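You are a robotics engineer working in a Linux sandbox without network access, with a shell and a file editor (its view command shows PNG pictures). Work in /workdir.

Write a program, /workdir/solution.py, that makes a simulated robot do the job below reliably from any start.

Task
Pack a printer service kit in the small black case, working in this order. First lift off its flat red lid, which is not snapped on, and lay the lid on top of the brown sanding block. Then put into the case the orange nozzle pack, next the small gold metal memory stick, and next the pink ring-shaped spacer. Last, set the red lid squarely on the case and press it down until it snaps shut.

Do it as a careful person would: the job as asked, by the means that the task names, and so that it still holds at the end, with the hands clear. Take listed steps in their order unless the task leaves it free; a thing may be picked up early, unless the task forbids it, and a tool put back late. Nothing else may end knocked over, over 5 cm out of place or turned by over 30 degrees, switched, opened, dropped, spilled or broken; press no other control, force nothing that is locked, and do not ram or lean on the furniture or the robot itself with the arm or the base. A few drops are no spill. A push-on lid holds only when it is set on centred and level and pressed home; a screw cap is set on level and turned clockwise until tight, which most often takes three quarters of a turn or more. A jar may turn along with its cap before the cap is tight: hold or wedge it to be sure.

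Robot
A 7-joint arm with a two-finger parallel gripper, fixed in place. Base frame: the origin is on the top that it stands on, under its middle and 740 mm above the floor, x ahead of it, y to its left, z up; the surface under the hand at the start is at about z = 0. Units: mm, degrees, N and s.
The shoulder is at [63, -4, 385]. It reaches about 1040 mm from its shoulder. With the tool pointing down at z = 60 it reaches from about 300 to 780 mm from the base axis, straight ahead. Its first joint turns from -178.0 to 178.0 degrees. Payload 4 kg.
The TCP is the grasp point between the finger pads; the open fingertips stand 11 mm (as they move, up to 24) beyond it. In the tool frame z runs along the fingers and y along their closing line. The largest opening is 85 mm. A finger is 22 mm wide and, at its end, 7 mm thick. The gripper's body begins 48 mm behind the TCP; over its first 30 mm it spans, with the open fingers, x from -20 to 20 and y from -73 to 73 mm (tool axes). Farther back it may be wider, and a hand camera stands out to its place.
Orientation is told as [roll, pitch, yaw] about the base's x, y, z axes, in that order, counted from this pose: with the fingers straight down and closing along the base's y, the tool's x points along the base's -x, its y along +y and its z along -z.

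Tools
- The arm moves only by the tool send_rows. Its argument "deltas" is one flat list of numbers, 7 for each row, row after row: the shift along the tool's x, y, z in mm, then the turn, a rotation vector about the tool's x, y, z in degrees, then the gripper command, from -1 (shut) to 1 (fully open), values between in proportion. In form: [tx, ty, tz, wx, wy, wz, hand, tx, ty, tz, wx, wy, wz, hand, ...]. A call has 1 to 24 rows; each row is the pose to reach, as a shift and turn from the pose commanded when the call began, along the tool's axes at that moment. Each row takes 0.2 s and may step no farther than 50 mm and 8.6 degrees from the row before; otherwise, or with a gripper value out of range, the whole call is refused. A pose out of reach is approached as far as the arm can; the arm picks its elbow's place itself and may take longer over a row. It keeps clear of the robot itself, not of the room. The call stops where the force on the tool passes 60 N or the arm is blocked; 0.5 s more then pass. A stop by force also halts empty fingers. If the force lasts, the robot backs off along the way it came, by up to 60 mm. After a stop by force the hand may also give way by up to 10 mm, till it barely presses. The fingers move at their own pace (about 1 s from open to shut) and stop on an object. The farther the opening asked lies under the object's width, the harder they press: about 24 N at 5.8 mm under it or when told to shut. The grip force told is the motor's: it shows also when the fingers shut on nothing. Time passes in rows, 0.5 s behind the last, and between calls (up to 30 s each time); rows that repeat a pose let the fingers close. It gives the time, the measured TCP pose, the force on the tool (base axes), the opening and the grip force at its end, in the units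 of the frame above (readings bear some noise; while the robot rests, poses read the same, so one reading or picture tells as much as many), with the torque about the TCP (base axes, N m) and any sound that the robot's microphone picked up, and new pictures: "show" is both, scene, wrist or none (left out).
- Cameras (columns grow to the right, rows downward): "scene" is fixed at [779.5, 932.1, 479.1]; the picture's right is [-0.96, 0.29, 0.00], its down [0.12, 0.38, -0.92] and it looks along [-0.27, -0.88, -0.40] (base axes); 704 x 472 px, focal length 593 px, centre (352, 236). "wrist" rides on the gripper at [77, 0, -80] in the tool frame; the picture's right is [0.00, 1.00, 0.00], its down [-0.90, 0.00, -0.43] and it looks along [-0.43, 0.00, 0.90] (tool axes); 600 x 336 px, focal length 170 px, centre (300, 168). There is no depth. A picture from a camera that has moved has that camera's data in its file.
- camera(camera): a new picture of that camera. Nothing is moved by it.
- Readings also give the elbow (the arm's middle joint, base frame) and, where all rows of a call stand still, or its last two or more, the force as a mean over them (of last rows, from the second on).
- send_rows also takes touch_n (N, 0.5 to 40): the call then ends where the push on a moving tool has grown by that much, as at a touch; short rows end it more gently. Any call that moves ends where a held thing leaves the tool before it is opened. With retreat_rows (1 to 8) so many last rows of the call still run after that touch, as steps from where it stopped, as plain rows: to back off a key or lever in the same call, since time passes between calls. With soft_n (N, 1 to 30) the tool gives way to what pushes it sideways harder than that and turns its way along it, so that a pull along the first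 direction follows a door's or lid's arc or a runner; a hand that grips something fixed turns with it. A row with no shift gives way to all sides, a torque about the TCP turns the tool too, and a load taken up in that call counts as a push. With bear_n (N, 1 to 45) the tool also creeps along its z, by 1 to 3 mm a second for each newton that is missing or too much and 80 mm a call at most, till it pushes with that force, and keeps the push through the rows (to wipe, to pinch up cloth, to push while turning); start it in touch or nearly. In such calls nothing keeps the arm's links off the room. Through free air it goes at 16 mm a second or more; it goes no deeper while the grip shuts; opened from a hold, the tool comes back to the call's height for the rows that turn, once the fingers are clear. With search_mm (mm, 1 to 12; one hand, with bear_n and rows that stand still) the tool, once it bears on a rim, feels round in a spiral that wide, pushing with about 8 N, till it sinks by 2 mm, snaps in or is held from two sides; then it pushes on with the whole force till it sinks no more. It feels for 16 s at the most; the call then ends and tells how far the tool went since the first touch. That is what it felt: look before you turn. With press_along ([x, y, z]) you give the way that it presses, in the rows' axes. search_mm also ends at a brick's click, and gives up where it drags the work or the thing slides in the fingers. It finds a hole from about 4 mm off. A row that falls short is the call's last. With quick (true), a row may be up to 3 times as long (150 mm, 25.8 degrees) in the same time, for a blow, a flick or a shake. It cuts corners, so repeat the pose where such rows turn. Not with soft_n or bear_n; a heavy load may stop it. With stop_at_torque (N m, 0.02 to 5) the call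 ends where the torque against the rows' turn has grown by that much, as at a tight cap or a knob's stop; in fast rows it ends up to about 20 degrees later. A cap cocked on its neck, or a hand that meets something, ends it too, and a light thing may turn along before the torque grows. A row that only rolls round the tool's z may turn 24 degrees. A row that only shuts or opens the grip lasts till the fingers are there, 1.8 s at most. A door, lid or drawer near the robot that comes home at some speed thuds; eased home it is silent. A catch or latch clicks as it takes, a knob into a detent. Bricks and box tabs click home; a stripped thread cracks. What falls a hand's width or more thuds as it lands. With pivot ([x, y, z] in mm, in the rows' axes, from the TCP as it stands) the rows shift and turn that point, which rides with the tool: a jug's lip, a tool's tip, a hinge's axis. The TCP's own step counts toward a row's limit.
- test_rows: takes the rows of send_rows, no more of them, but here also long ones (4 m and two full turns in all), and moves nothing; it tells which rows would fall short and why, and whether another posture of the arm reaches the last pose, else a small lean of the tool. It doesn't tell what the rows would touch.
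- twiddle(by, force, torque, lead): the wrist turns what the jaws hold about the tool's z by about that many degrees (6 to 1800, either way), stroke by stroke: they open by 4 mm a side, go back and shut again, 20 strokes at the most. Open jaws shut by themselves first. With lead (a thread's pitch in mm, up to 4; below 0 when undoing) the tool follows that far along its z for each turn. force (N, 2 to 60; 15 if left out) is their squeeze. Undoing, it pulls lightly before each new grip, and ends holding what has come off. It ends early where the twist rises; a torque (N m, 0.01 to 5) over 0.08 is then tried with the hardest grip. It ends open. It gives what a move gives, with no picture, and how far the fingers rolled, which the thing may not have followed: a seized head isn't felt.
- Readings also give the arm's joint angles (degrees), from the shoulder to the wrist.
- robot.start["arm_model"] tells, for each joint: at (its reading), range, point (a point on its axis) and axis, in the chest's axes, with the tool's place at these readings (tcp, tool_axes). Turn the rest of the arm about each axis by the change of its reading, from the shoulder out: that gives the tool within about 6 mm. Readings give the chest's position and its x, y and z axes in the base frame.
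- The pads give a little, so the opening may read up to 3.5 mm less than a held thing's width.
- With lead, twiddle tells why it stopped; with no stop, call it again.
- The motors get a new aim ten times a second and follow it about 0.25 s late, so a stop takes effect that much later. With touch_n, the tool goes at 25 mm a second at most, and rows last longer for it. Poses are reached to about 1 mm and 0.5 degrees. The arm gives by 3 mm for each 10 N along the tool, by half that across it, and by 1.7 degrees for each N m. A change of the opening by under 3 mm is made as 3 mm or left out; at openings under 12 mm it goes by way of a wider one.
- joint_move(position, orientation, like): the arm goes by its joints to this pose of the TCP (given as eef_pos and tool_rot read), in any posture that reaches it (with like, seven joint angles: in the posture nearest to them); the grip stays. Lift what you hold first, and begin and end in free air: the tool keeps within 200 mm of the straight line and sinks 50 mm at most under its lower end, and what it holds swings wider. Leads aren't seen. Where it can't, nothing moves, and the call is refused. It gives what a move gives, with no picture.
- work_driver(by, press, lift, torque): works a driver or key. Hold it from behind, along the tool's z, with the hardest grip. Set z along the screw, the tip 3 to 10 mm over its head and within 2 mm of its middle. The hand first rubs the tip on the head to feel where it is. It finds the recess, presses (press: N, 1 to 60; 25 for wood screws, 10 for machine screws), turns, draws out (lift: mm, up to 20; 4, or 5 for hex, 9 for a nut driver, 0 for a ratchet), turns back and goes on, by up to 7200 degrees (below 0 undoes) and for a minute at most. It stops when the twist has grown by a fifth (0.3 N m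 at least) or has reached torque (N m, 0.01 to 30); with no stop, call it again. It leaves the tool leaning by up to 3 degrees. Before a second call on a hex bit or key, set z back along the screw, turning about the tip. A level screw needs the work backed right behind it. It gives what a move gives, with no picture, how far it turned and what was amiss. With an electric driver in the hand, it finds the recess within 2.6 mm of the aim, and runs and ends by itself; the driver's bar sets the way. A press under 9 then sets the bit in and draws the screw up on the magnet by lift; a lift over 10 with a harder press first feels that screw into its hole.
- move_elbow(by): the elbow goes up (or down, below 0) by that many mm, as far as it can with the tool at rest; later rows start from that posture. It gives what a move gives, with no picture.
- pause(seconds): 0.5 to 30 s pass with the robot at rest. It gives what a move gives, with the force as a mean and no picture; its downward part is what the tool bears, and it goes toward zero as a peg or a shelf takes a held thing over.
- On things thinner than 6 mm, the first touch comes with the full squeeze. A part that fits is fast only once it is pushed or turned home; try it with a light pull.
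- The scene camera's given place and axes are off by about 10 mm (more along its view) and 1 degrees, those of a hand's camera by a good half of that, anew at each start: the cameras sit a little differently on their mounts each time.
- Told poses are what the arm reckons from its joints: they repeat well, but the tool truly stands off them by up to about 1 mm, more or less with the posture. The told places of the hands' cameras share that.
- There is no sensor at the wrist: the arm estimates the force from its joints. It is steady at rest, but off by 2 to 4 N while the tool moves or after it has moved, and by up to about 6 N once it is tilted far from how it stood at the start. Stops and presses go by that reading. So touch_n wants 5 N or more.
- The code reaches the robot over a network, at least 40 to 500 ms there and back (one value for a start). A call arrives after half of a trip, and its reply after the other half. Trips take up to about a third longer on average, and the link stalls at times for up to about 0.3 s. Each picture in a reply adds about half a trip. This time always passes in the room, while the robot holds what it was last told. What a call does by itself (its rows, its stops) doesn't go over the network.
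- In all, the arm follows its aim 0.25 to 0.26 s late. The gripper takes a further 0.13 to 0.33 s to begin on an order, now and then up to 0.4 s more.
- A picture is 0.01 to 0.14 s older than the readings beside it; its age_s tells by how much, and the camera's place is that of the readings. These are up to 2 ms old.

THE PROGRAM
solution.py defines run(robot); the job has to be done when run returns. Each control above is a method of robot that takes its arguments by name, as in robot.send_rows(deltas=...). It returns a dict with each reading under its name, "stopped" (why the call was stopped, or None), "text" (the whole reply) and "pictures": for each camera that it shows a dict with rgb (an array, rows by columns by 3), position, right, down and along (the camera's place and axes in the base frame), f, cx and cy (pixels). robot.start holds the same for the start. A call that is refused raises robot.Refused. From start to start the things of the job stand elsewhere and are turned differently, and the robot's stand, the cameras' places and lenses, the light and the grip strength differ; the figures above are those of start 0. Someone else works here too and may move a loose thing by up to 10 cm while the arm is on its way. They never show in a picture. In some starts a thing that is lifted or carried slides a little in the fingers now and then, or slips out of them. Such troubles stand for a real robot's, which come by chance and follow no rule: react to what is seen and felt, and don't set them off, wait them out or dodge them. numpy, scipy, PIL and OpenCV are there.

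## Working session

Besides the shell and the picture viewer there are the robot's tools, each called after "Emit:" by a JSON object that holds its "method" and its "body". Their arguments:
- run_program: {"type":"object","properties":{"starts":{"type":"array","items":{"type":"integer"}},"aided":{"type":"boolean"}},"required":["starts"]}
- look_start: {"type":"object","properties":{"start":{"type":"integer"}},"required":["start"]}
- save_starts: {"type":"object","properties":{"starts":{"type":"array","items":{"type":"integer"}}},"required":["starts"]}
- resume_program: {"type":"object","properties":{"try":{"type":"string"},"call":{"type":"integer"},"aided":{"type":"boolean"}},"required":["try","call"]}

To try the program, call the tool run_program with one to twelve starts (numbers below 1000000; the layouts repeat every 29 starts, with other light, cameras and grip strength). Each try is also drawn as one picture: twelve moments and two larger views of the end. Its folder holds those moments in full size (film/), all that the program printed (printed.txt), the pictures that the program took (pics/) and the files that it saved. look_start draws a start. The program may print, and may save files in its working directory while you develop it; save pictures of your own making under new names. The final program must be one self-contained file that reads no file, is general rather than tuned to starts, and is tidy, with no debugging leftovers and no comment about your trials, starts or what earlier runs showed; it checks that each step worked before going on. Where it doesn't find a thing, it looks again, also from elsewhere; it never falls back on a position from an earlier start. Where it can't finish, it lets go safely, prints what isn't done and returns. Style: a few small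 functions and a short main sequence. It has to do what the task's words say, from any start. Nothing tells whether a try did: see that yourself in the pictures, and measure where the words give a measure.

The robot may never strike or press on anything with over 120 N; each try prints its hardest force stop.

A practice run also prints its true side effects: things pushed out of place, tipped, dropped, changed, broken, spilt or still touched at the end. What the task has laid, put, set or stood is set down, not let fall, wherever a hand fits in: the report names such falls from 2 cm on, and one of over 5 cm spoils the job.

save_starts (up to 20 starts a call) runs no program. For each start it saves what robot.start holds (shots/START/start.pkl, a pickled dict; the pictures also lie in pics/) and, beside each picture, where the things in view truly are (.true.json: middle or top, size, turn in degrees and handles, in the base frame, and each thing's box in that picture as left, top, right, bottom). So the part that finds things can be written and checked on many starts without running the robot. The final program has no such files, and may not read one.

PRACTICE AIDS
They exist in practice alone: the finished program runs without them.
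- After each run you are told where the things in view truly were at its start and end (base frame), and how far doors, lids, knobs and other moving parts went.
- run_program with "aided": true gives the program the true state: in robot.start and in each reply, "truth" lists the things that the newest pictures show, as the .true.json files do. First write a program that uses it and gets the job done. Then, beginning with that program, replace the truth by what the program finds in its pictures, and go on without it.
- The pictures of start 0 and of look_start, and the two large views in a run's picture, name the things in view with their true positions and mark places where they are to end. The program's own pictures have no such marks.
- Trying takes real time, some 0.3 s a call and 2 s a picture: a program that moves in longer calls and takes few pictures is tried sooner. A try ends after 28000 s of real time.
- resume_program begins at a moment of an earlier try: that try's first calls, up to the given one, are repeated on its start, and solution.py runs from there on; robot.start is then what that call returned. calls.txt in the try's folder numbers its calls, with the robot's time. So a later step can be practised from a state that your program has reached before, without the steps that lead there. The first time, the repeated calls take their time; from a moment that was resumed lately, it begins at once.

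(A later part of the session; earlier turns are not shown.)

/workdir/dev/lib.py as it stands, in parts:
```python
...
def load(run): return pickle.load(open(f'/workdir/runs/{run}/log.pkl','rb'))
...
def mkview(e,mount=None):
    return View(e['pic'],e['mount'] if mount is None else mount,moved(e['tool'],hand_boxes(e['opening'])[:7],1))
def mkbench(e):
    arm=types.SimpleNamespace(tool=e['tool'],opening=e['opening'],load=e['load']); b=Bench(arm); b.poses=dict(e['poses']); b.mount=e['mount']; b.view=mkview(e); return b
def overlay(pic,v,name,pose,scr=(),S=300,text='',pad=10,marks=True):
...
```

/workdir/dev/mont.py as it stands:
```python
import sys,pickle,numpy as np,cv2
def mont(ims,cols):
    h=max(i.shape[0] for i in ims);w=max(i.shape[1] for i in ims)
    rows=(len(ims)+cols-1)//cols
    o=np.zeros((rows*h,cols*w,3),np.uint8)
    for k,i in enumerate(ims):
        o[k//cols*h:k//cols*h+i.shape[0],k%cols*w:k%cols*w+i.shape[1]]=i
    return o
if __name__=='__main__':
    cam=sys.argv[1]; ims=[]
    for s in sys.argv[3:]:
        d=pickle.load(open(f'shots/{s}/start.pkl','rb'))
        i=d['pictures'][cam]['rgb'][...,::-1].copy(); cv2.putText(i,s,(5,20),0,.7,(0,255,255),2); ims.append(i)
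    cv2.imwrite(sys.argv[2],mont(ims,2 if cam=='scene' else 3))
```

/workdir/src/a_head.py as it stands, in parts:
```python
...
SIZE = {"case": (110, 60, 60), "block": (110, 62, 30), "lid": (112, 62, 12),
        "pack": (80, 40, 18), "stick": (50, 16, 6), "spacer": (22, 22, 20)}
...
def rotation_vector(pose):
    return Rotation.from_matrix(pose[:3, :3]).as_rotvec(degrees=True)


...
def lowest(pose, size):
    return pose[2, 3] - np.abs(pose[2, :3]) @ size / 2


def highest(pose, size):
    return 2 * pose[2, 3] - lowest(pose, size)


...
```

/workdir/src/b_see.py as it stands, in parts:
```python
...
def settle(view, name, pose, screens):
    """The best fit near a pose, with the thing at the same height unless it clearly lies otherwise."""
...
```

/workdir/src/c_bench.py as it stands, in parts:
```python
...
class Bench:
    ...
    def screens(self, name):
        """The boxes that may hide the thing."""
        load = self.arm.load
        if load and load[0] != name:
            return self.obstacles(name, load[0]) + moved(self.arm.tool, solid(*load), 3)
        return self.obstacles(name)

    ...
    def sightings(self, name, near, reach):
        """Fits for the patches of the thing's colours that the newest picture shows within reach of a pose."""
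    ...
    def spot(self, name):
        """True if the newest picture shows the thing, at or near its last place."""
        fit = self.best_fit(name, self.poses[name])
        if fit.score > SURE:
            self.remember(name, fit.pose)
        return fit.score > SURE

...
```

```bash
cd /workdir && cat src/d_plan.py src/e_job.py
```

```text
# ---------------------------------------------------------------- choosing grips and places

@dataclass
class Grip:
    thing: np.ndarray       # the thing's pose, its axes named to suit the grip
    tool: np.ndarray
    width: float            # between the fingers when they hold it
    opening: float          # to come down with
    cost: float


def grips_at(thing, tips, width, cost):
    """A wide and a narrow grip that end with the middle of the fingertips at that pose."""
    tool = tips @ shift(z=-fingertip(width))
    return [Grip(thing, tool, width, min(OPEN, width + 20), cost), Grip(thing, tool, width, min(OPEN, width + 8), cost + 1)]


def plain_grips(name, pose, headings, leans, offsets=(0,)):
    """Grips from above: across the thing at headings 0 and 180, else along it. Offsets are shares of its size."""
    frame, (*sides, height) = upright(name, pose)
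    for heading, lean, offset in product(headings, leans, offsets):
        lengthwise, slope = heading % 180 == 90, np.sin(np.radians(lean))
        length, width = sides[::-1] if lengthwise else sides
        tip = shift(offset * length + 8 * slope, 0, max(1, height - 13) - height / 2 + 11 * abs(slope))
        if width < OPEN:
            yield from grips_at(pose, frame @ turn(z=heading) @ tip @ pointing_down(0, lean), width,
                                2 * lengthwise + 5 * abs(offset) + abs(lean) / 25)


def tail_grips(pack):
    """Grips on the pack's tail that leave the fingertips just over the rim when its nose is on the case's floor."""
    length, width, height = SIZE["pack"]
    pitch = np.radians(PACK_PITCH)
    for yaw, lean, heading in product((0, 180), (50, 42, 34, 26, 18, 10, 0), (0, 180)):
        slope, thing = np.radians(lean), pack @ turn(z=yaw)
        up = 2.5 + 22 * np.sin(slope)           # the fingertips' front corner, from the pack's underside
        back = (RIM + 1.5 - FLOOR - up * np.cos(pitch)) / np.sin(pitch)
        tip = shift(length / 2 - back - 11 * np.cos(slope), 0, up - 11 * np.sin(slope) - height / 2)
        yield from grips_at(thing, thing @ tip @ pointing_down(heading, -lean if heading else lean), width,
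                            abs(lean - 42) / 12)


def packing_grips(name, pose):
    """The grips that suit the job; there are none on a pack or stick that stands on edge."""
    if name == "spacer":
        yaws = bearing(pose[:, 2]) + np.array([90, 0]) if upended(pose) else range(0, 180, 20)
        return [grip for yaw in yaws
                for grip in plain_grips(name, shift(*pose[:3, 3]) @ turn(z=yaw), (0, 180), (0, -12, 12, 24, 36))]
    if upended(pose):
        return []
    if name == "pack":
        return tail_grips(pose)
    leans = (0, -8, 8, -16, 16, 28) if name == "lid" else (0, -15, 15, -26, 26)
    return plain_grips(name, pose, (0, 180), leans, (0, -0.2, 0.2))


def any_grips(name, pose):
    """Grips from all sides; the more the hand leans, the nearer to its end it takes the thing."""
    return [grip for lean in range(-60, 61, 10)
            for grip in plain_grips(name, pose, range(0, 360, 90), [lean], [-lean / 200])]


def places_for(bench, name, support):
    """Poses in which the thing may be set down, each with a cost."""
    base, (length, _, height) = bench.poses[support], SIZE[name]
    if support == "block":
        spots = [(shift(x, y) @ turn(z=yaw), np.hypot(x, y) / 5 + yaw % 180 / 60)
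                 for x, y, yaw in product((0, -12, 12), (0, -7, 7, -14, 14), (0, 90, 180, 270))]
        z = SIZE["block"][2]
    elif name == "lid":
        spots, z = [(turn(z=yaw), 0) for yaw in (0, 180)], RIM
    elif name == "pack":                        # its nose so far forward that it has room to settle flat
        pitch = np.radians(PACK_PITCH)
        x = SIZE["case"][0] / 2 - WALL - 4 - (length * np.cos(pitch) + height * np.sin(pitch)) / 2
        spots, z = [(turn(z=yaw) @ shift(x) @ turn(y=PACK_PITCH), 0) for yaw in (0, 180)], FLOOR
    else:                                       # on the pack, the stick on one half and the spacer on the other
        spots = [(shift(x, y) @ turn(z=yaw), (20 - abs(x)) / 5 + abs(y) / 5) for x, y, yaw
                 in product((-20, -17, 17, 20), (0, -5, 5, -10, 10), range(0, 360, 180 if name == "stick" else 90))]
        z = FLOOR + SIZE["pack"][2]
    return [(resting(name, base @ spot, z), cost) for spot, cost in spots]


def crowding(boxes, others):
    room = gap(boxes, others) if others else np.inf
    return np.inf if room < -2 else max(0, 4 - room) ** 2 / 3 + 20 * (room < 1)


def hand_cost(bench, tool, opening, others, margin=0):
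    """How near the hand comes to the table and to other things.

    A hand that leans far brings the arm down, which is safe only over the open bench and away from the base.
    """
    hand, wrist = moved(tool, hand_boxes(opening), margin), apply(tool, np.array([0, 0, -HAND]))
    heights = [lowest(*part) + margin for part in hand[4:]]
    if min(heights) < 15:
        return np.inf
    astray = max(0, abs(wrap(bearing(wrist) - bearing(bench.middle()))) - 25) + max(0, 340 - norm(wrist[:2])) / 4
    return (max(0, norm(tilt_to(tool[:3, 2])) - 35) * astray / 50 + max(0, 50 - min(heights[3:])) / 10
            + crowding(hand, others))


def taking_cost(bench, name, grip):
    repeats = sum(close(grip.tool, old.tool, 8, 15) and grip.opening == old.opening for old in bench.tried)
    return (grip.cost + strain(grip.tool) + strain(shift(z=CLEAR) @ grip.tool) + 2 * repeats
            + hand_cost(bench, grip.tool, grip.opening, bench.beside(name, grip.thing), margin=1 + min(4, 2 * bench.bumps)))


def best_place(bench, name, places, held, width, turning=0):
    """Cost, tool pose and resulting pose for the best way to set down a thing that is held so.

    Any way for which the hand has to turn from how it stands costs turning more.
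    """
    best = np.inf, None, None
    for place, cost in sorted(places, key=lambda option: option[1]):
        if cost >= best[0]:
            break
        z, beside = lowest(place, SIZE[name]), bench.beside(name, place)
        options = [(place, cost)]
        if name in ("stick", "spacer"):         # these may also be set down on an edge, with the tool upright
            tilt = tilt_to((place @ inv(held))[:3, 2])
            tipped = shift(*place[:3, 3]) @ turn(*-tilt) @ shift(*-place[:3, 3]) @ place
            options.append((resting(name, tipped, z), cost + 0.2 + (norm(tilt) / 12) ** 2))
        for thing, total in options:
            tool = thing @ inv(held)
            total += strain(tool) + strain(shift(z=60) @ tool) + turning * (not close(tool, bench.arm.tool, np.inf, 30))
            if total < best[0]:
                total += hand_cost(bench, tool, width + 5.5, beside) + crowding(solid(name, thing), beside)
            if total < best[0]:
                best = total, tool, resting(name, shift(*place[:3, 3]) @ turn(z=bearing(place[:, 0])), z)
    return best


def best_grip(bench, name, grips, places):
    """The grip that best allows both taking the thing and setting it down; None if there is none."""
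    best, known = (np.inf, None), {}
    costs = [(taking_cost(bench, name, grip) - 0.7 * close(grip.tool, bench.arm.tool, 130, 12), grip) for grip in grips]
    for cost, grip in sorted(costs, key=lambda option: option[0]):
        if cost >= best[0]:
            break
        held = inv(grip.tool) @ grip.thing
        key = tuple(held.round(1).flat)
        if key not in known:
            known[key] = best_place(bench, name, places, held, grip.width)[0]
        if cost + known[key] < best[0]:
            best = cost + known[key], grip
    return best[1]


def best_press(bench, name):
    """The best tool pose that has the shut fingertips on the middle of the thing's top."""
    frame, size = upright(name, bench.poses[name])
    top = shift(*apply(frame, size * (0, 0, 0.5))) @ turn(z=bearing(frame[:, 0]))
    tools = [top @ pointing_down(heading, lean) @ shift(z=-fingertip(0))
             for lean in (0, -10, 10, 25) for heading in range(0, 360, 90)]
    return min(tools, key=lambda tool: strain(tool) + 100 * (1 + tool[2, 2]) - close(tool, bench.arm.tool, 130, 45)
               + hand_cost(bench, tool, 0, bench.beside(name, bench.poses[name])))


# ---------------------------------------------------------------- taking and setting down

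def take(arm, bench, name, grips, places):
    """Take the thing with a grip that lets it be set down on one of the places; False if there is no such grip."""
    if arm.snapped:
        raise GiveUp("the lid has snapped shut too early")
    for looks in range(3):
        grip = best_grip(bench, name, grips(name, bench.poses[name]), places)
        if grip is None:
            return False
        arm.grip(grip.opening)
        hover = arm.above(shift(z=50) @ grip.tool)
        if looks and close(arm.tool, hover, 15, 12):
            break
        arm.travel(hover)
        if looks < 2:
            bench.look()
            if not bench.locate(name):
                raise Retry(f"the {name} has moved")
    bench.tried.append(grip)
    bench.taken.add(name)
    arm.move(hover)
    if arm.feel(grip.tool) and arm.tool[2, 3] > grip.tool[2, 3] + 7:
        bench.bumps += 1
        raise Retry(f"the fingers met something beside the {name}")
    held = inv(arm.tool) @ grip.thing
    arm.grip(0)
    if abs(arm.opening - grip.width + 1) > 4:
        raise Retry(f"the fingers missed the {name}")
    arm.load, arm.taken_at = (name, shift(y=-held[1, 3]) @ held), arm.tool
    del bench.poses[name]
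    bench.bumps = 0
    arm.rise(10)
    return True


def lower(arm, goal):
    """Bring the load straight down; True if it comes to rest there."""
    arm.move(arm.above(goal))
    if arm.load[0] == "pack":       # no deeper, or the fingertips could get wedged in the case
        rests = arm.feel(goal) or True
    else:                           # a tilted load turns in the fingers before it is felt
        rests = arm.feel(shift(z=-7) @ goal) or arm.feel(shift(z=-18) @ goal)
    return rests and arm.tool[2, 3] < goal[2, 3] + 8


def let_go(arm):
    arm.load = None
    arm.grip(arm.opening + 6)


def put_back(arm):
    arm.travel(arm.taken_at)
    lower(arm, arm.taken_at)
    let_go(arm)
    arm.rise(30)


def set_down(arm, bench, support):
    """Look at the load and its support from the side and from above, then set it down."""
    name = arm.load[0]
    for aside in (100, 0, 0, 0):
        _, goal, pose = best_place(bench, name, places_for(bench, name, support), arm.load[1], arm.opening,
                                   turning=0 if aside else 25)
        if goal is None:
            put_back(arm)
            raise Retry(f"the {name} can't be set down as it is held")
        if not aside and close(arm.tool, arm.above(goal), 10, 8):
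            if not lower(arm, goal):
                raise Retry(f"the {name} didn't come to rest where it should")
            let_go(arm)
            bench.poses[name] = pose
            arm.move(arm.above(shift(z=55) @ arm.tool), step=10)
            return
        views = [goal @ shift(y=side * aside) for side in (-1, 1)]
        arm.travel(min(views, key=lambda tool: strain(arm.above(tool)) + norm(tool[:2, 3] - bench.middle()) / 200))
        bench.look()
        bench.check_load()
        if aside:
            bench.locate(support)
        else:
            bench.spot(support)         # from here the load may hide it, unless it was moved
    raise Retry(f"the {support} doesn't stay put")


def lay_out(arm, bench, name, flip=0):
    """Move a thing that can't be used as it lies to a free spot, to settle flat there; False if no grip allows it."""
    places = [(resting(name, spot @ turn(z=yaw) @ turn(*tilt) @ turn(x=flip), 0), cost + norm(tilt) / 10)
              for (spot, cost), yaw, tilt in product(bench.free_spots(), range(0, 360, 30), SETTLING)]
    if not take(arm, bench, name, any_grips, places):
        return False
    _, goal, _ = best_place(bench, name, places, arm.load[1], arm.opening)
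    if goal is None:
        put_back(arm)
        raise Retry(f"the {name} can't be laid out as it is held")
    arm.travel(goal)
    if not lower(arm, goal) and arm.tool[2, 3] > goal[2, 3]:
        raise Retry(f"something is in the way of the {name}")
    let_go(arm)
    arm.move(arm.tool @ shift(z=-20), step=5)
    arm.rise()
    return True


def touch_top(arm, bench, name):
    """Bring the shut fingertips down on the thing."""
    tool = best_press(bench, name)
    if strain(tool) == np.inf:
        raise GiveUp(f"the {name} is out of reach")
    arm.grip(0)
    arm.travel(shift(z=20) @ tool)
    if not arm.feel(shift(z=-5) @ tool) or arm.tool[2, 3] > tool[2, 3] + 7:
        del bench.poses[name]
        raise Retry(f"the {name} wasn't felt where it was seen")


def drag(arm, bench, name):
    """Draw a thing that no grip fits on away from what hems it in."""
    touch_top(arm, bench, name)
    pose = bench.poses.pop(name)
    others = bench.beside(name, pose)
    steps = [shift(*45 * turn(z=heading)[:2, 0]) for heading in range(0, 360, 20)]
    step = max(steps, key=lambda step: min(gap(solid(name, step @ pose), others), 25) - strain(step @ arm.tool)
               - norm((step @ pose)[:2, 3] - bench.middle()) / 20)
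    bench.taken.add(name)
    arm.move(step @ arm.tool, step=4, bear_n=TOUCH)
    arm.rise(60)


# ---------------------------------------------------------------- the steps of the job

def survey(arm, bench):
    arm.travel(shift(*bench.middle(), 260) @ pointing_down(bearing(bench.middle()), 10))
    bench.look()
    if "case" not in bench.poses:
        bench.calibrate()
    for name in SIZE:
        if name not in bench.poses:
            bench.locate(name)


def in_place(bench, name, support):
    pose = bench.poses[name]
    if name != "lid":
        return support in bench.under(name) and highest(pose, SIZE[name]) < RIM
    leeway = (3, 3) if support == "case" else (10, 15)
    return any(close(pose, place, *leeway) for place, _ in places_for(bench, name, support))


def carry(arm, bench, name, support):
    if not arm.load:
        if name not in bench.poses:
            bench.locate(name)
        if name != "lid" and in_place(bench, name, support):
            return
        if not take(arm, bench, name, packing_grips, places_for(bench, name, support)):
            if not lay_out(arm, bench, name):
                drag(arm, bench, name)
            raise Retry(f"the {name} had to be moved first")
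    set_down(arm, bench, support)
    bench.look()
    if name != "lid":
        bench.spot(support)
    bench.locate(name)
    if not (in_place(bench, name, support) or arm.snapped):
        raise Retry(f"the {name} isn't in its place")


def close_case(arm, bench):
    """Set the lid on and press its middle with the shut fingers, harder and harder until it is heard to snap."""
    if arm.snapped:
        bench.locate("lid")
    else:
        carry(arm, bench, "lid", "case")
    touch_top(arm, bench, "lid")
    for force in (20, 30, 40):
        arm.move(arm.tool, rows=6, bear_n=force)
        if arm.snapped:
            break
    arm.rise(80)
    arm.grip(OPEN)
    bench.look()
    bench.locate("lid")
    if not arm.snapped:
        if "lid" in arm.dropped:        # it may have landed upside down, and its two faces look alike
            lay_out(arm, bench, "lid", flip=180)
        raise Retry("the lid didn't snap shut")


def persist(arm, bench, step, *arguments):
    """Do a step, beginning it anew when it goes wrong."""
    for _ in range(12):
        try:
            arm.rise()
            return step(arm, bench, *arguments)
        except (Retry, arm.robot.Refused) as trouble:
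            reason = trouble
            if not arm.load:
                arm.grip(arm.opening + 8)
    raise GiveUp(reason)


def stand_clear(arm):
    """Put back what is held and lift the hand away, as far as that can be done."""
    try:
        if arm.load:
            put_back(arm)
        arm.rise(80)
    except (Retry, arm.robot.Refused) as trouble:
        print(f"The hand couldn't be cleared: {trouble}.")


STEPS = [("find the things", survey),
         ("lay the lid on the sanding block", carry, "lid", "block"),
         ("put the nozzle pack into the case", carry, "pack", "case"),
         ("put the memory stick into the case", carry, "stick", "case"),
         ("put the spacer into the case", carry, "spacer", "case"),
         ("snap the lid shut on the case", close_case)]


def run(robot):
    arm = Arm(robot)
    bench = Bench(arm)
    for number, (_, *step) in enumerate(STEPS):
        try:
            persist(arm, bench, *step)
        except GiveUp as reason:
            stand_clear(arm)
            print(f"Stopped: {reason}. Not done: {'; '.join(later[0] for later in STEPS[number:])}.")
            return
```

```bash
cd /workdir && cat dev/debug.py dev/lib.py dev/v.py dev/ed.py dev/inject.py; for s in 97 100; do echo == $s; head -60 runs/026_start$s/events.txt | cut -c1-200; done
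```

```text
import pickle, traceback, time as _time
NAMES={'fuse case lid':'lid','fuse case':'case','sanding block':'block','nozzle pack':'pack','metal memory stick':'stick','pink printed spacer':'spacer'}
LOG=[]; EV=[]; ST={'t':0,'truth':{}}
def say(*a, show=True):
    s=f"{ST['t']:.0f} "+' '.join(str(x) for x in a); EV.append(s)
    if show: print(s)
class Guard:
    def __init__(s, robot, budget):
        s.robot, s.budget, s.start, s.Refused = robot, budget, robot.start, robot.Refused
    def __getattr__(s, name):
        def call(**kw):
            s.budget -= 1
            if s.budget < 0: raise SystemError('call budget')
            try: r = getattr(s.robot, name)(**kw)
            except s.Refused as e: say('REFUSED', name, str(e)[:150], np.round(ST['arm'].joints), np.round(kw.get('like', 0))); raise
            ST['t'] = r.get('time', ST['t'])
            if name != 'camera': EV.append(f"{ST['t']:.0f} #{900-s.budget} {name} {r['eef_pos']} {np.round(r['joint angles']).astype(int).tolist()} w{r['grip_width']}/{r['grasp_force']} F{r['ft_force']} {r['stopped']} {r.get('heard')}")
            if r.get('heard') and 'snap' not in str(r['heard']): say('heard', r['heard'])
            if 'out of reach' in r['text']: say('reach', r['text'].split('out of reach')[1][:80], r['joint angles'])
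            if name == 'camera':
                seen = {NAMES[t['name']]: t for t in r.get('truth', []) if t['name'] in NAMES}; ST['truth'].update(seen); arm = ST['arm']; b = ST['bench']
                LOG.append(dict(tag=kw['camera'], t=ST['t'], pic=r['pictures'][kw['camera']], tool=arm.tool.copy(), opening=arm.opening, load=arm.load, seen=seen, truth=dict(ST['truth']), poses=dict(b.poses), mount=b.mount))
                EV.append(f"pic {len(LOG)-1} {kw['camera']}")
            return r
        return call
def wrapfn(owner, name, after):
    f = getattr(owner, name) if not isinstance(owner, dict) else owner[name]
    def g(*a, **k):
        r = f(*a, **k); after(r, *a, **k); return r
    if isinstance(owner, dict): owner[name] = g
    else: setattr(owner, name, g)
def err(name, pose):
    t = LOG[-1]['seen'].get(name)
    return (pose[:3, 3] - t['centre']).round(1).tolist() if t else pose[:3, 3].round().tolist()
wrapfn(Bench, '__init__', lambda r, b, arm: ST.update(bench=b, arm=arm))
wrapfn(Bench, 'best_fit', lambda f, b, n, near: say('fit', n, round(f.score, 2), err(n, f.pose), 'moved', round(norm((f.pose - near)[:3, 3])), show=False))
wrapfn(Bench, 'confirm', lambda ok, b, n, p, roll: say('confirm', n, p[:3, 3].round(), ok, 'pic', len(LOG) - 1, show=not ok))
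wrapfn(Bench, 'spot', lambda ok, b, n: ok or say('not spotted', n, 'pic', len(LOG) - 1, show=False))
wrapfn(Bench, 'calibrate', lambda r, b: say('mount', b.mount[:3, 3].round(1), show=False))
wrapfn(Bench, 'check_load', lambda r, b: say('load', b.arm.load[0], b.arm.load[1][:3, 3].round(1), err(b.arm.load[0], b.arm.tool @ b.arm.load[1]), show=False))
wrapfn(globals(), 'best_grip', lambda g, b, n, *a: say('grip', n, g and (g.width, g.opening, round(g.cost, 1), g.tool[:3, 3].round(), round(norm(tilt_to(g.tool[:3, 2])))), show=False))
_ri = Retry.__init__
def _init(s, *a): say('RETRY', *a); _ri(s, *a)
Retry.__init__ = _init
_run = run
def run(robot):
    t = _time.process_time()
    try: _run(Guard(robot, 900)); print('end', round(ST['t']), 'snapped', ST['arm'].snapped, 'cpu', round(_time.process_time() - t))
    except Exception: print(traceback.format_exc()[-700:])
    finally: pickle.dump(LOG, open('log.pkl', 'wb')); open('events.txt', 'w').write('\n'.join(EV))
wrapfn(globals(), 'lay_out', lambda ok, a, b, n, **k: say('LAID', n, ok, a.tool[:3, 3].round(), a.joints.round()))
wrapfn(globals(), 'drag', lambda p, a, b, n: say('DRAGGED', n))
import sys,time,pickle,json,glob,types,os
sys.path.insert(0,'/workdir/dev')
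from mont import mont
exec(''.join(open(f'/workdir/src/{f}.py').read() for f in('a_head','b_see','c_bench','d_plan','e_job')))
cv2.setNumThreads(1)
NAMES={'fuse case lid':'lid','fuse case':'case','sanding block':'block','nozzle pack':'pack','metal memory stick':'stick','pink printed spacer':'spacer'}
def load(run): return pickle.load(open(f'/workdir/runs/{run}/log.pkl','rb'))
def tpose(t): return shift(*t['centre'])@turn(z=t.get('yaw',0))
def mkview(e,mount=None):
    return View(e['pic'],e['mount'] if mount is None else mount,moved(e['tool'],hand_boxes(e['opening'])[:7],1))
def mkbench(e):
    arm=types.SimpleNamespace(tool=e['tool'],opening=e['opening'],load=e['load']); b=Bench(arm); b.poses=dict(e['poses']); b.mount=e['mount']; b.view=mkview(e); return b
def overlay(pic,v,name,pose,scr=(),S=300,text='',pad=10,marks=True):
    px=v.project(apply(pose,np.vstack(PARTS[name]))); c=(px.min(0)+px.max(0))/2; r=max(np.ptp(px,axis=0))/2+pad; k=S/2/r
    A=np.array([[k,0,S/2-c[0]*k],[0,k,S/2-c[1]*k]])
    im=cv2.warpAffine(pic['rgb'][...,::-1].copy(),A,(S,S),flags=cv2.INTER_CUBIC)
    if marks:
        p,n,d,w=v.match(name,pose,2,scr); q=v.project(apply(pose,p))
        for a,m,dd in zip(q,n,d):
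            b=a+m*(dd-a@m)
            cv2.circle(im,tuple(((a-c)*k+S/2).astype(int)),1,(0,255,0),-1); cv2.circle(im,tuple(((b-c)*k+S/2).astype(int)),1,(255,0,255),-1)
    cv2.putText(im,text,(3,14),0,.42,(0,255,255),1)
    return im
import sys; sys.path.insert(0,'/workdir/dev')
from lib import *
L=load(sys.argv[1]); name=sys.argv[2]; ims=[]
for k in map(int,sys.argv[3:]):
    e=L[k]; im=e['pic']['rgb'][...,::-1].copy(); v=mkview(e)
    t=e['truth'].get(name)
    if t:
        p=v.project(np.array([t['centre']],float))[0]; cv2.circle(im,tuple(p.astype(int)),18,(0,255,0),1)
    cv2.putText(im,str(k),(5,20),0,.7,(0,255,255),2); ims.append(im)
cv2.imwrite('/tmp/o.png',mont(ims,3))
def rep(p,*pairs):
    p='/workdir/'+p; s=open(p).read()
    for a,b in pairs:
        assert s.count(a)==1,(p,a,s.count(a))
        s=s.replace(a,b)
    open(p,'w').write(s)
def between(p,a,b,new):
    p='/workdir/'+p; s=open(p).read(); i=s.index(a); j=s.index(b,i) if b else len(s); open(p,'w').write(s[:i]+new+s[j:])
A,B,C,D,J,DBG='src/a_head.py','src/b_see.py','src/c_bench.py','src/d_plan.py','src/e_job.py','dev/debug.py'

import random
_rng = random.Random(); _plan = {'load': None, 'left': {}}
_swing = Arm.swing
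def _drop_swing(arm, tool, joints, halvings=4):
    if arm.load and arm.taken_at is not _plan['load']:
        _plan['load'] = arm.taken_at; n = arm.load[0]; _plan['left'].setdefault(n, DROPS.get(n, 0))
        _plan['at'] = _rng.choice((0, 0, 1)) if _plan['left'][n] else -1
    if arm.load and halvings == 4:
        _plan['at'] -= 1
        if _plan['at'] == -1:
            n = arm.load[0]; _plan['left'][n] -= 1
            j = arm.joints + _rng.random() * (joints - arm.joints); t = arm.above(tool_at(j)); _swing(arm, t, posture(t, j))
            say('DROP', n, (arm.tool @ arm.load[1])[:3, 3].round())
            arm.robot.send_rows(deltas=[0] * 6 + [min(1, 2 * (arm.opening + 8) / OPEN - 1)])
            arm.note(arm.robot.send_rows(deltas=[0] * 6 + [-1]))
    return _swing(arm, tool, joints, halvings)
Arm.swing = _drop_swing
DROPS = dict(lid=1, pack=2, stick=1, spacer=1)
== 97
8 #1 joint_move [375.7, 370.2, 259.7] [50, 27, 1, 102, 1, 42, -6] w85.2/0.1 F[0.8, -0.8, -1.7] None None
pic 0 wrist
pic 1 wrist
10 #4 joint_move [403.9, 281.1, 291.0] [47, 29, 0, 92, 12, 66, -24] w85.2/0.2 F[-1.1, 0.3, -0.1] None None
pic 2 wrist
10 fit lid 0.85 [422.0, 234.0, 67.0] moved 3
12 #6 joint_move [413.9, 259.1, 183.7] [45, 37, 1, 101, 15, 48, -26] w85.2/0.1 F[-0.4, -0.2, 0.2] None None
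pic 3 wrist
12 fit lid 0.69 [423.0, 232.0, 67.0] moved 2
12 confirm lid [419. 233.  67.] True pic 3
20 #8 joint_move [423.1, 232.8, 196.9] [31, 32, -2, 106, 2, 42, 94] w85.2/0.1 F[-1.0, -0.5, -1.5] None None
pic 4 wrist
20 fit lid 0.98 [418.0, 221.0, 67.0] moved 13
31 #10 joint_move [422.8, 232.8, 196.6] [34, 32, 2, 107, -2, 42, -102] w85.2/0.1 F[-0.8, -1.3, 0.6] None None
pic 5 wrist
31 fit lid 0.86 [433.0, 226.0, 67.0] moved 11
37 #12 joint_move [445.8, 245.3, 214.6] [32, 39, 0, 89, 0, 62, -3] w85.2/0.1 F[-1.9, -0.6, -1.0] None None
pic 6 wrist
37 fit lid 0.93 [422.0, 233.0, 67.0] moved 1
39 #14 joint_move [423.3, 231.9, 137.3] [32, 39, -1, 109, 0, 32, -4] w85.2/0.1 F[-0.5, 0.3, -0.3] None None
pic 7 wrist
39 fit lid 0.87 [423.0, 231.0, 67.0] moved 1
39 mount [ 3.5  1.1 -1.2]
pic 8 wrist
42 #17 joint_move [488.7, 121.8, 238.0] [26, 29, 0, 105, 20, 47, -32] w85.2/0.1 F[0.2, 0.3, 0.4] None None
pic 9 wrist
42 fit block 0.66 [517.0, 73.0, 15.0] moved 2
44 #19 joint_move [502.2, 98.8, 130.8] [23, 41, 1, 109, 28, 31, -38] w85.2/0.1 F[-0.7, -0.8, 0.2] None None
pic 10 wrist
44 fit block 0.88 [520.0, 73.0, 15.0] moved 3
44 confirm block [519.  72.  15.] True pic 10
pic 11 wrist
47 #22 joint_move [448.1, 171.4, 250.5] [25, 16, 0, 129, 9, 10, -12] w85.2/0.0 F[0.3, -1.5, -1.0] None None
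pic 12 wrist
51 #24 joint_move [490.0, 337.2, 226.2] [30, 35, 1, 97, -25, 37, 28] w85.2/0.1 F[1.3, -0.5, -1.4] None None
pic 13 wrist
51 fit pack 0.74 [505.0, 411.0, 9.0] moved 0
53 #26 joint_move [496.9, 372.8, 121.6] [32, 48, -1, 96, -30, 26, 33] w85.2/0.0 F[0.8, -0.7, -0.4] None None
pic 14 wrist
53 fit pack 0.91 [505.0, 410.0, 9.0] moved 1
53 confirm pack [505. 411.   9.] True pic 14
pic 15 wrist
57 #29 joint_move [429.9, 213.7, 250.0] [32, 16, 1, 129, 11, 10, -15] w85.2/0.1 F[0.6, -0.3, -1.4] None None
pic 16 wrist
61 #31 joint_move [381.0, 365.4, 221.6] [37, 35, 0, 98, -25, 49, 31] w85.2/0.0 F[-0.2, -0.8, -1.6] None None
pic 17 wrist
61 fit stick 0.72 [342.0, 424.0, 3.0] moved 2
63 #33 joint_move [362.8, 392.2, 116.9] [42, 46, 1, 101, -34, 35, 38] w85.2/0.1 F[0.7, -0.8, 0.1] None None
pic 18 wrist
63 fit stick 0.83 [342.0, 423.0, 3.0] moved 0
63 confirm stick [341. 425.   3.] True pic 18
pic 19 wrist
66 #36 joint_move [418.9, 302.6, 239.2] [36, 32, -1, 96, -6, 52, 5] w85.2/0.1 F[-0.9, -0.1, -0.8] None None
pic 20 wrist
66 fit spacer 0.69 [407.0, 319.0, 10.0] moved 1
68 #38 joint_move [412.4, 310.9, 129.3] [36, 43, -2, 102, -7, 36, 6] w85.2/0.0 F[0.6, -0.9, -0.7] None None
pic 21 wrist
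68 fit spacer 0.87 [407.0, 319.0, 10.0] moved 0
68 confirm spacer [407. 319.  10.] True pic 21
68 grip lid (np.int64(62), np.int64(82), 0.0, array([425., 225.,  81.]), 0)
== 100
8 #1 joint_move [501.1, 208.4, 260.1] [26, 27, 0, 102, 1, 41, -3] w85.3/0.1 F[0.0, 2.5, -1.5] None None
pic 0 wrist
pic 1 wrist
10 #4 joint_move [434.3, 221.2, 284.1] [25, 29, -2, 92, -5, 66, 5] w85.3/0.1 F[0.8, 1.2, -0.1] None None
pic 2 wrist
10 fit lid 0.99 [399.0, 228.0, 57.0] moved 0
12 #6 joint_move [417.8, 223.7, 175.0] [27, 37, -1, 102, -7, 48, 7] w85.3/0.0 F[-1.2, 1.9, 2.9] None None
pic 3 wrist
12 fit lid 0.94 [401.0, 231.0, 67.0] moved 11
12 confirm lid [399. 228.  57.] True pic 3
18 #8 joint_move [401.2, 231.6, 197.0] [34, 30, 1, 110, 0, 40, 96] w85.3/0.0 F[0.5, 1.3, 0.2] None None
pic 4 wrist
18 fit lid 0.98 [400.0, 236.0, 67.0] moved 5
29 #10 joint_move [401.1, 231.6, 196.9] [35, 30, 1, 110, -1, 40, -103] w85.3/0.1 F[-0.6, 1.5, -0.8] None None
pic 5 wrist
29 fit lid 0.98 [394.0, 230.0, 67.0] moved 8
35 #12 joint_move [423.6, 244.6, 214.1] [33, 37, -1, 93, 0, 60, -4] w85.3/0.0 F[-1.5, 1.9, 1.8] None None
pic 6 wrist
35 fit lid 0.96 [402.0, 229.0, 67.0] moved 2
38 #14 joint_move [400.8, 230.8, 137.0] [33, 37, -1, 113, 1, 30, -5] w85.3/0.1 F[0.9, 0.2, -0.1] None None
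pic 7 wrist
38 fit lid 0.95 [402.0, 228.0, 67.0] moved 4
38 mount [-3.8  1.2 -5.5]
pic 8 wrist
40 #17 joint_move [421.5, 137.1, 240.3] [30, 25, 0, 110, 16, 49, -29] w85.3/0.1 F[0.1, 2.2, -1.6] None None
pic 9 wrist
40 fit block 0.79 [432.0, 93.0, 15.0] moved 2
42 #19 joint_move [426.2, 117.0, 132.1] [28, 38, 1, 116, 22, 30, -34] w85.3/0.1 F[-1.2, 2.9, 1.2] None None
pic 10 wrist
42 fit block 0.77 [432.0, 93.0, 15.0] moved 0
42 confirm block [433.  91.  15.] True pic 10
pic 11 wrist
45 #22 joint_move [436.6, 198.4, 250.4] [28, 16, -2, 129, 15, 10, -19] w85.3/0.1 F[-1.6, 1.1, -0.6] None None
pic 12 wrist
48 #24 joint_move [638.4, 355.5, 208.1] [30, 44, 0, 88, -9, 18, 8] w85.3/0.1 F[-2.4, 0.6, 0.6] None None
pic 13 wrist
48 fit pack 0.54 [732.0, 426.0, 9.0] moved 3
51 #26 joint_move [683.7, 389.9, 112.3] [30, 59, -1, 77, -9, 15, 8] w85.3/0.0 F[-1.3, 0.4, 0.1] None None
pic 14 wrist
51 fit pack 0.84 [731.0, 426.0, 9.0] moved 1
51 confirm pack [731. 423.   9.] True pic 14
pic 15 wrist
55 #29 joint_move [428.3, 214.9, 250.3] [31, 16, 0, 129, 11, 10, -15] w85.3/0.0 F[0.8, 2.5, -0.4] None None
pic 16 wrist
59 #31 joint_move [339.8, 170.3, 250.3] [30, 16, -1, 121, 1, 43, -5] w85.3/0.0 F[-0.4, 2.9, 0.2] None None
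pic 17 wrist
66 #33 joint_move [316.9, 360.0, 249.9] [36, 27, -2, 110, -35, 44, 107] w85.3/0.0 F[-0.8, 0.2, -0.7] None None
pic 18 wrist
73 #35 joint_move [626.2, 314.1, 250.0] [30, 38, 0, 87, 2, 30, -4] w85.3/0.1 F[-0.6, 0.4, 0.1] None None
pic 19 wrist
76 #37 joint_move [325.0, 237.4, 221.1] [32, 32, -2, 105, -10, 60, 16] w85.3/0.0 F[0.9, 1.3, 0.0] None None
pic 20 wrist
76 fit stick 0.48 [253.0, 233.0, 3.0] moved 1
78 #39 joint_move [291.0, 234.4, 116.3] [35, 42, -1, 114, -15, 41, 20] w85.3/0.1 F[-1.1, 3.2, 0.2] None None
pic 21 wrist
78 fit stick 0.47 [252.0, 233.0, 3.0] moved 1
78 confirm stick [251. 233.   3.] False pic 21
84 #41 joint_move [250.6, 285.3, 249.7] [34, 12, -4, 136, -49, 26, 99] w85.3/0.1 F[-0.6, 1.4, 0.3] None None
pic 22 wrist
87 #43 joint_move [327.4, 235.6, 221.2] [34, 32, 2, 105, -11, 60, 97] w85.3/0.1 F[-3.0, 1.6, 0.7] None None
```

```bash
cd /workdir && for s in 97 100; do echo == $s; grep -v '#\|^pic' runs/026_start$s/events.txt | cut -c1-160 | awk 'NR>18 && NR<80'; done
```

```text
== 97
68 fit spacer 0.87 [407.0, 319.0, 10.0] moved 0
68 confirm spacer [407. 319.  10.] True pic 21
68 grip lid (np.int64(62), np.int64(82), 0.0, array([425., 225.,  81.]), 0)
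71 fit lid 0.98 [425.0, 225.0, 67.0] moved 0
71 grip lid (np.int64(62), np.int64(82), 0.0, array([425., 225.,  81.]), 0)
86 load lid [-0.7 -0.5 12.3] [423.0, 53.0, 92.0]
86 fit block 0.83 [519.0, 72.0, 15.0] moved 2
88 load lid [-0.5  0.2 12.4] [519.0, 72.0, 91.0]
88 fit block 0 [519.0, 72.0, 15.0] moved 0
88 not spotted block pic 24
96 fit lid 0.98 [520.0, 73.0, 36.0] moved 1
96 grip pack (40, 60, 0.0, array([462., 408.,  27.]), 42)
109 fit pack 0.89 [505.0, 411.0, 9.0] moved 0
109 grip pack (40, 60, 0.0, array([462., 409.,  27.]), 42)
136 load pack [19.7  0.8 42.1] [508.0, 165.0, 122.0]
136 fit case 0.75 [425.0, 225.0, 30.0] moved 0
138 load pack [19.1  1.3 42.9] [436.0, 236.0, 122.0]
138 fit case 0.59 [424.0, 225.0, 30.0] moved 1
147 fit case 0.94 [426.0, 225.0, 30.0] moved 1
147 fit pack 0.96 [417.0, 217.0, 16.0] moved 28
153 fit pack 0.95 [418.0, 218.0, 16.0] moved 1
155 fit pack 0.82 [417.0, 218.0, 16.0] moved 0
155 confirm pack [417. 217.  16.] True pic 32
155 grip stick (np.int64(16), np.int64(36), 0.6, array([346., 421.,  27.]), 15)
163 fit stick 0.79 [343.0, 423.0, 3.0] moved 1
163 grip stick (np.int64(16), np.int64(36), 0.6, array([346., 421.,  27.]), 15)
181 load stick [ 1.8  0.  24.6] [482.0, 140.0, 94.0]
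181 fit case 0.84 [425.0, 225.0, 30.0] moved 1
182 load stick [ 1.8  0.  24.6] [411.0, 211.0, 94.0]
182 fit case 0.97 [426.0, 225.0, 30.0] moved 1
193 fit case 0.96 [426.0, 225.0, 30.0] moved 0
193 fit stick 0.63 [411.0, 208.0, 25.0] moved 2
193 grip spacer None
198 grip spacer (np.int64(22), np.int64(42), 0.0, array([407., 319.,  31.]), 0)
204 fit spacer 0.96 [407.0, 319.0, 10.0] moved 0
204 grip spacer (np.int64(22), np.int64(42), 0.0, array([407., 319.,  31.]), 0)
229 LAID spacer True [615. 333. 109.] [31. 63.  0. 57. -0. 60. -2.]
229 RETRY the spacer had to be moved first
234 fit spacer 0.89 [616.0, 333.0, 10.0] moved 1
235 fit spacer 0.81 [616.0, 332.0, 10.0] moved 0
235 confirm spacer [617. 332.  10.] True pic 41
235 grip spacer None
240 grip spacer (np.int64(22), np.int64(42), 0.0, array([616., 332.,  31.]), 0)
247 fit spacer 0.94 [616.0, 332.0, 10.0] moved 1
247 grip spacer (np.int64(22), np.int64(42), 0.0, array([616., 332.,  31.]), 0)
250 fit spacer 0.96 [616.0, 332.0, 10.0] moved 0
250 grip spacer (np.int64(22), np.int64(42), 0.0, array([616., 332.,  31.]), 0)
275 LAID spacer True [516. 377. 109.] [39. 56. -1. 73.  1. 51. -4.]
275 RETRY the spacer had to be moved first
280 fit spacer 0.75 [516.0, 377.0, 10.0] moved 1
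282 fit spacer 0.66 [517.0, 377.0, 10.0] moved 1
282 confirm spacer [517. 377.  10.] True pic 47
282 grip spacer None
287 grip spacer (np.int64(22), np.int64(42), 0.0, array([517., 377.,  31.]), 0)
293 fit spacer 0.95 [517.0, 377.0, 10.0] moved 0
293 grip spacer (np.int64(22), np.int64(42), 0.0, array([517., 377.,  31.]), 0)
316 LAID spacer True [614. 335. 110.] [31. 63. -0. 57. -0. 60. -2.]
316 RETRY the spacer had to be moved first
321 fit spacer 0.83 [614.0, 335.0, 10.0] moved 0
322 fit spacer 0.75 [614.0, 335.0, 10.0] moved 0
322 confirm spacer [614. 335.  10.] True pic 52
== 100
89 fit stick 0.68 [252.0, 234.0, 3.0] moved 1
89 confirm stick [253. 231.   3.] True pic 24
99 fit spacer 0.99 [573.0, 330.0, 10.0] moved 1
101 fit spacer 0.85 [573.0, 330.0, 10.0] moved 1
101 confirm spacer [573. 329.  10.] True pic 28
101 grip lid (np.int64(62), np.int64(82), 0.0, array([397., 232.,  81.]), 0)
107 fit lid 0.77 [397.0, 232.0, 67.0] moved 1
107 grip lid (np.int64(62), np.int64(82), 0.0, array([397., 232.,  81.]), 0)
120 load lid [ 1.2 -0.8 13.1] [367.0, 171.0, 91.0]
120 fit block 0.77 [431.0, 91.0, 15.0] moved 2
122 load lid [ 0.3 -0.7 12.7] [431.0, 90.0, 91.0]
122 fit block 0 [432.0, 93.0, 15.0] moved 2
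122 not spotted block pic 31
130 fit lid 0.99 [431.0, 91.0, 36.0] moved 0
130 grip pack (40, 60, 0.0, array([693., 446.,  27.]), 42)
141 fit pack 0.88 [730.0, 426.0, 9.0] moved 2
141 grip pack (40, 60, 0.0, array([692., 447.,  27.]), 42)
163 load pack [16.8 -1.  46.5] [303.0, 195.0, 117.0]
163 fit case 0.92 [397.0, 232.0, 30.0] moved 1
166 load pack [16.7 -1.  45.9] [389.0, 246.0, 122.0]
166 fit case 0.26 [392.0, 241.0, 30.0] moved 10
166 not spotted case pic 35
175 fit case 0.82 [396.0, 231.0, 30.0] moved 1
175 fit pack 0.98 [396.0, 234.0, 19.0] moved 16
175 grip stick None
185 grip stick (np.int64(16), np.int64(36), 0.7, array([257., 231.,  27.]), 10)
190 fit stick 0.66 [253.0, 233.0, 3.0] moved 1
190 grip stick (np.int64(16), np.int64(36), 0.7, array([258., 231.,  27.]), 10)
215 LAID stick True [444. 386. 111.] [44. 57. -2. 72.  1. 61. -4.]
215 RETRY the stick had to be moved first
220 fit stick 0.7 [438.0, 380.0, 3.0] moved 2
222 fit stick 0.75 [438.0, 381.0, 3.0] moved 1
222 confirm stick [437. 382.   3.] True pic 41
222 grip stick None
228 grip stick (np.int64(16), np.int64(36), 0.0, array([438., 381.,  25.]), 0)
233 fit stick 0.7 [437.0, 381.0, 3.0] moved 1
233 grip stick (np.int64(16), np.int64(36), 0.0, array([437., 381.,  25.]), 0)
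257 LAID stick True [529. 236. 110.] [26. 50. -0. 90.  0. 40. -3.]
257 RETRY the stick had to be moved first
261 fit stick 0.74 [530.0, 235.0, 3.0] moved 1
263 fit stick 0.73 [530.0, 236.0, 3.0] moved 1
263 confirm stick [530. 236.   3.] True pic 46
263 grip stick None
267 grip stick (np.int64(16), np.int64(36), 0.0, array([530., 236.,  25.]), 0)
272 fit stick 0.6 [530.0, 236.0, 3.0] moved 0
272 grip stick (np.int64(16), np.int64(36), 0.0, array([530., 236.,  25.]), 0)
295 LAID stick True [470. 338. 109.] [39. 50. -1. 88.  0. 42. -4.]
295 RETRY the stick had to be moved first
299 fit stick 0.72 [471.0, 337.0, 3.0] moved 2
301 fit stick 0.74 [471.0, 338.0, 3.0] moved 1
301 confirm stick [470. 339.   3.] True pic 51
301 grip stick None
306 grip stick (np.int64(16), np.int64(36), 0.0, array([471., 338.,  25.]), 0)
311 fit stick 0.6 [470.0, 339.0, 3.0] moved 1
311 grip stick (np.int64(16), np.int64(36), 0.0, array([470., 339.,  25.]), 0)
334 LAID stick True [534. 226. 109.] [26. 50.  0. 90. -1. 41. -2.]
334 RETRY the stick had to be moved first
337 fit stick 0.73 [534.0, 226.0, 3.0] moved 1
339 fit stick 0.67 [534.0, 226.0, 3.0] moved 1
339 confirm stick [534. 227.   3.] True pic 56
339 grip stick None
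```

```bash
cd /workdir && ls runs/026_start97 runs/026_start100 | head -30; cat > /tmp/q.py <<'E'
import sys; sys.path.insert(0,'/workdir/dev')
from lib import *
ims=[]
for run in ('026_start97','026_start100'):
    L=load(run)
    ks=[k for k,e in enumerate(L) if 'pack' in e['poses'] and e['poses']['pack'][2,3]>11]
    for k in ks[:4]:
        e=L[k]; p=e['poses']['pack']; c=e['poses']['case']
        r=inv(c)@p
        print(run,k,r[:3,3].round(1),rotation_vector(r).round(1),p[2,:3].round(2),lowest(p,SIZE['pack']).round(1),highest(p,SIZE['pack']).round(1))
    for k in (ks[0]-1,ks[0]+2):
        e=L[k]; ims.append(overlay(e['pic'],mkview(e),'pack',L[ks[-1]]['poses']['pack'],S=450,pad=40))
cv2.imwrite('/tmp/o.png',mont(ims,4))
E
python3 /tmp/q.py; grep -n "" runs/026_start100/events.txt | sed -n '/166 fit case/,/175 grip/p' | cut -c1-200
```

```text
runs/026_start100:
calls.txt
events.txt
film
film.png
log.pkl
pics
printed.txt
solution.py

runs/026_start97:
calls.txt
events.txt
film
film.png
log.pkl
pics
printed.txt
solution.py
026_start97 29 [-16.3   0.  -17. ] [  0.   0. 180.] [0. 0. 1.] 4.0 22.0
026_start97 30 [ 11.3  -1.  -13.7] [-0.3  9.4 -1.3] [-0.16 -0.01  0.99] 0.7 31.9
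026_start97 31 [ 11.3  -1.  -13.7] [-0.3  9.4 -1.3] [-0.16 -0.01  0.99] 0.7 31.9
026_start97 32 [ 11.3  -1.  -13.7] [-0.3  9.4 -1.3] [-0.16 -0.01  0.99] 0.7 31.9
026_start100 36 [ 16.3   0.  -17. ] [ 0.  0. -0.] [0. 0. 1.] 4.0 22.0
026_start100 37 [  1.8  -0.9 -11.2] [-1.6  0.6 -0.6] [-0.01 -0.03  1.  ] 8.8 28.8
026_start100 38 [  1.8  -0.9 -11.2] [-1.6  0.6 -0.6] [-0.01 -0.03  1.  ] 8.8 28.8
026_start100 39 [  1.8  -0.9 -11.2] [-1.6  0.6 -0.6] [-0.01 -0.03  1.  ] 8.8 28.8
128:166 fit case 0.26 [392.0, 241.0, 30.0] moved 10
129:166 not spotted case pic 35
130:167 #90 send_rows [395.5, 235.8, 169.4] [37, 34, -2, 111, 8, 36, 74] w39.1/25.6 F[-1.7, 1.9, -0.8] None None
131:172 #91 send_rows [396.4, 235.2, 88.7] [38, 44, 0, 113, 11, 24, 71] w39.1/25.4 F[-2.2, 2.2, 3.0] None None
132:173 #92 send_rows [395.6, 234.5, 87.9] [38, 44, 0, 114, 11, 23, 71] w45.2/0.1 F[-2.0, 2.2, 1.8] None None
133:175 #93 send_rows [396.4, 235.0, 143.6] [38, 37, 0, 112, 9, 32, 73] w45.2/0.0 F[-1.5, 1.5, -1.6] None None
134:pic 36 wrist
135:175 fit case 0.82 [396.0, 231.0, 30.0] moved 1
136:175 fit pack 0.98 [396.0, 234.0, 19.0] moved 16
137:175 grip stick None
```

View /tmp/o.png

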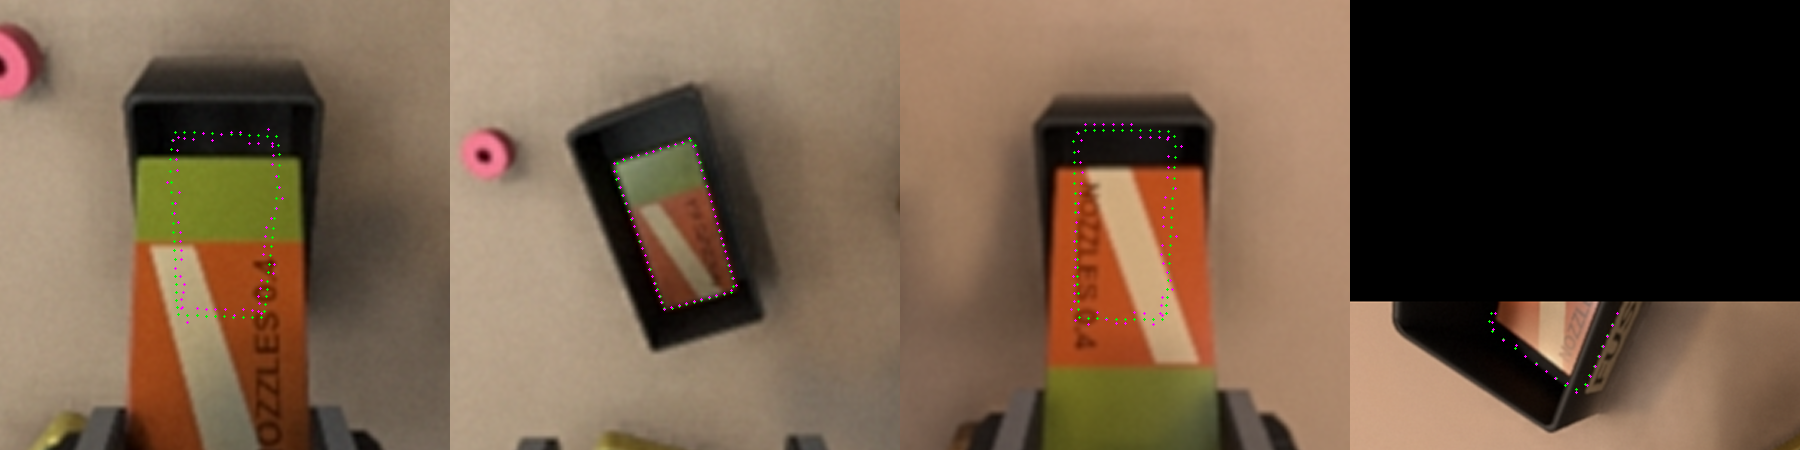

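```bash
cd /workdir && cat > /tmp/q.py <<'E'
import sys; sys.path.insert(0,'/workdir/dev')
from lib import *
for run,k in (('026_start97',29),('026_start100',36)):
    L=load(run); e=L[k]; b=mkbench(e); b.taken={'pack','lid'}; b.spot('case')
    c=b.poses['case']
    f=settle(b.view,'pack',b.poses['pack'],b.screens('pack')); print('settle',round(f.score,2),(inv(c)@f.pose)[:3,3].round(1))
    for f in b.sightings('pack',b.poses['pack'],170):
        if f.score>0.4: print(run,round(f.score,2),(inv(c)@f.pose)[:3,3].round(1),f.pose[2,:3].round(2))
E
OMP_NUM_THREADS=1 python3 /tmp/q.py
```

```text
settle 0.5 [ -5.2  -0.8 -17. ]
026_start97 0.96 [ 11.3  -1.  -13.7] [-0.16 -0.01  0.99]
026_start97 0.95 [ 11.3  -1.1 -13.6] [-0.17 -0.01  0.99]
026_start97 0.4 [ 1.7  0.7 11.1] [-0.79  0.    0.62]
026_start97 0.48 [-34.   -1.5  55.1] [-0.42  0.    0.91]
settle 0.53 [ 14.8  -1.  -17. ]
026_start100 0.4 [-98.   27.4 -10. ] [0. 1. 0.]
026_start100 0.46 [-82.    8.    7.1] [-0.79  0.    0.62]
026_start100 0.72 [ -3.8  -0.9 -17. ] [0. 0. 1.]
026_start100 0.98 [  1.8  -0.9 -11.2] [-0.01 -0.03  1.  ]
026_start100 0.44 [ 6.9 -0.2 11.1] [-0.79  0.    0.62]
026_start100 0.58 [23.2 -5.7 39. ] [0. 0. 1.]
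```

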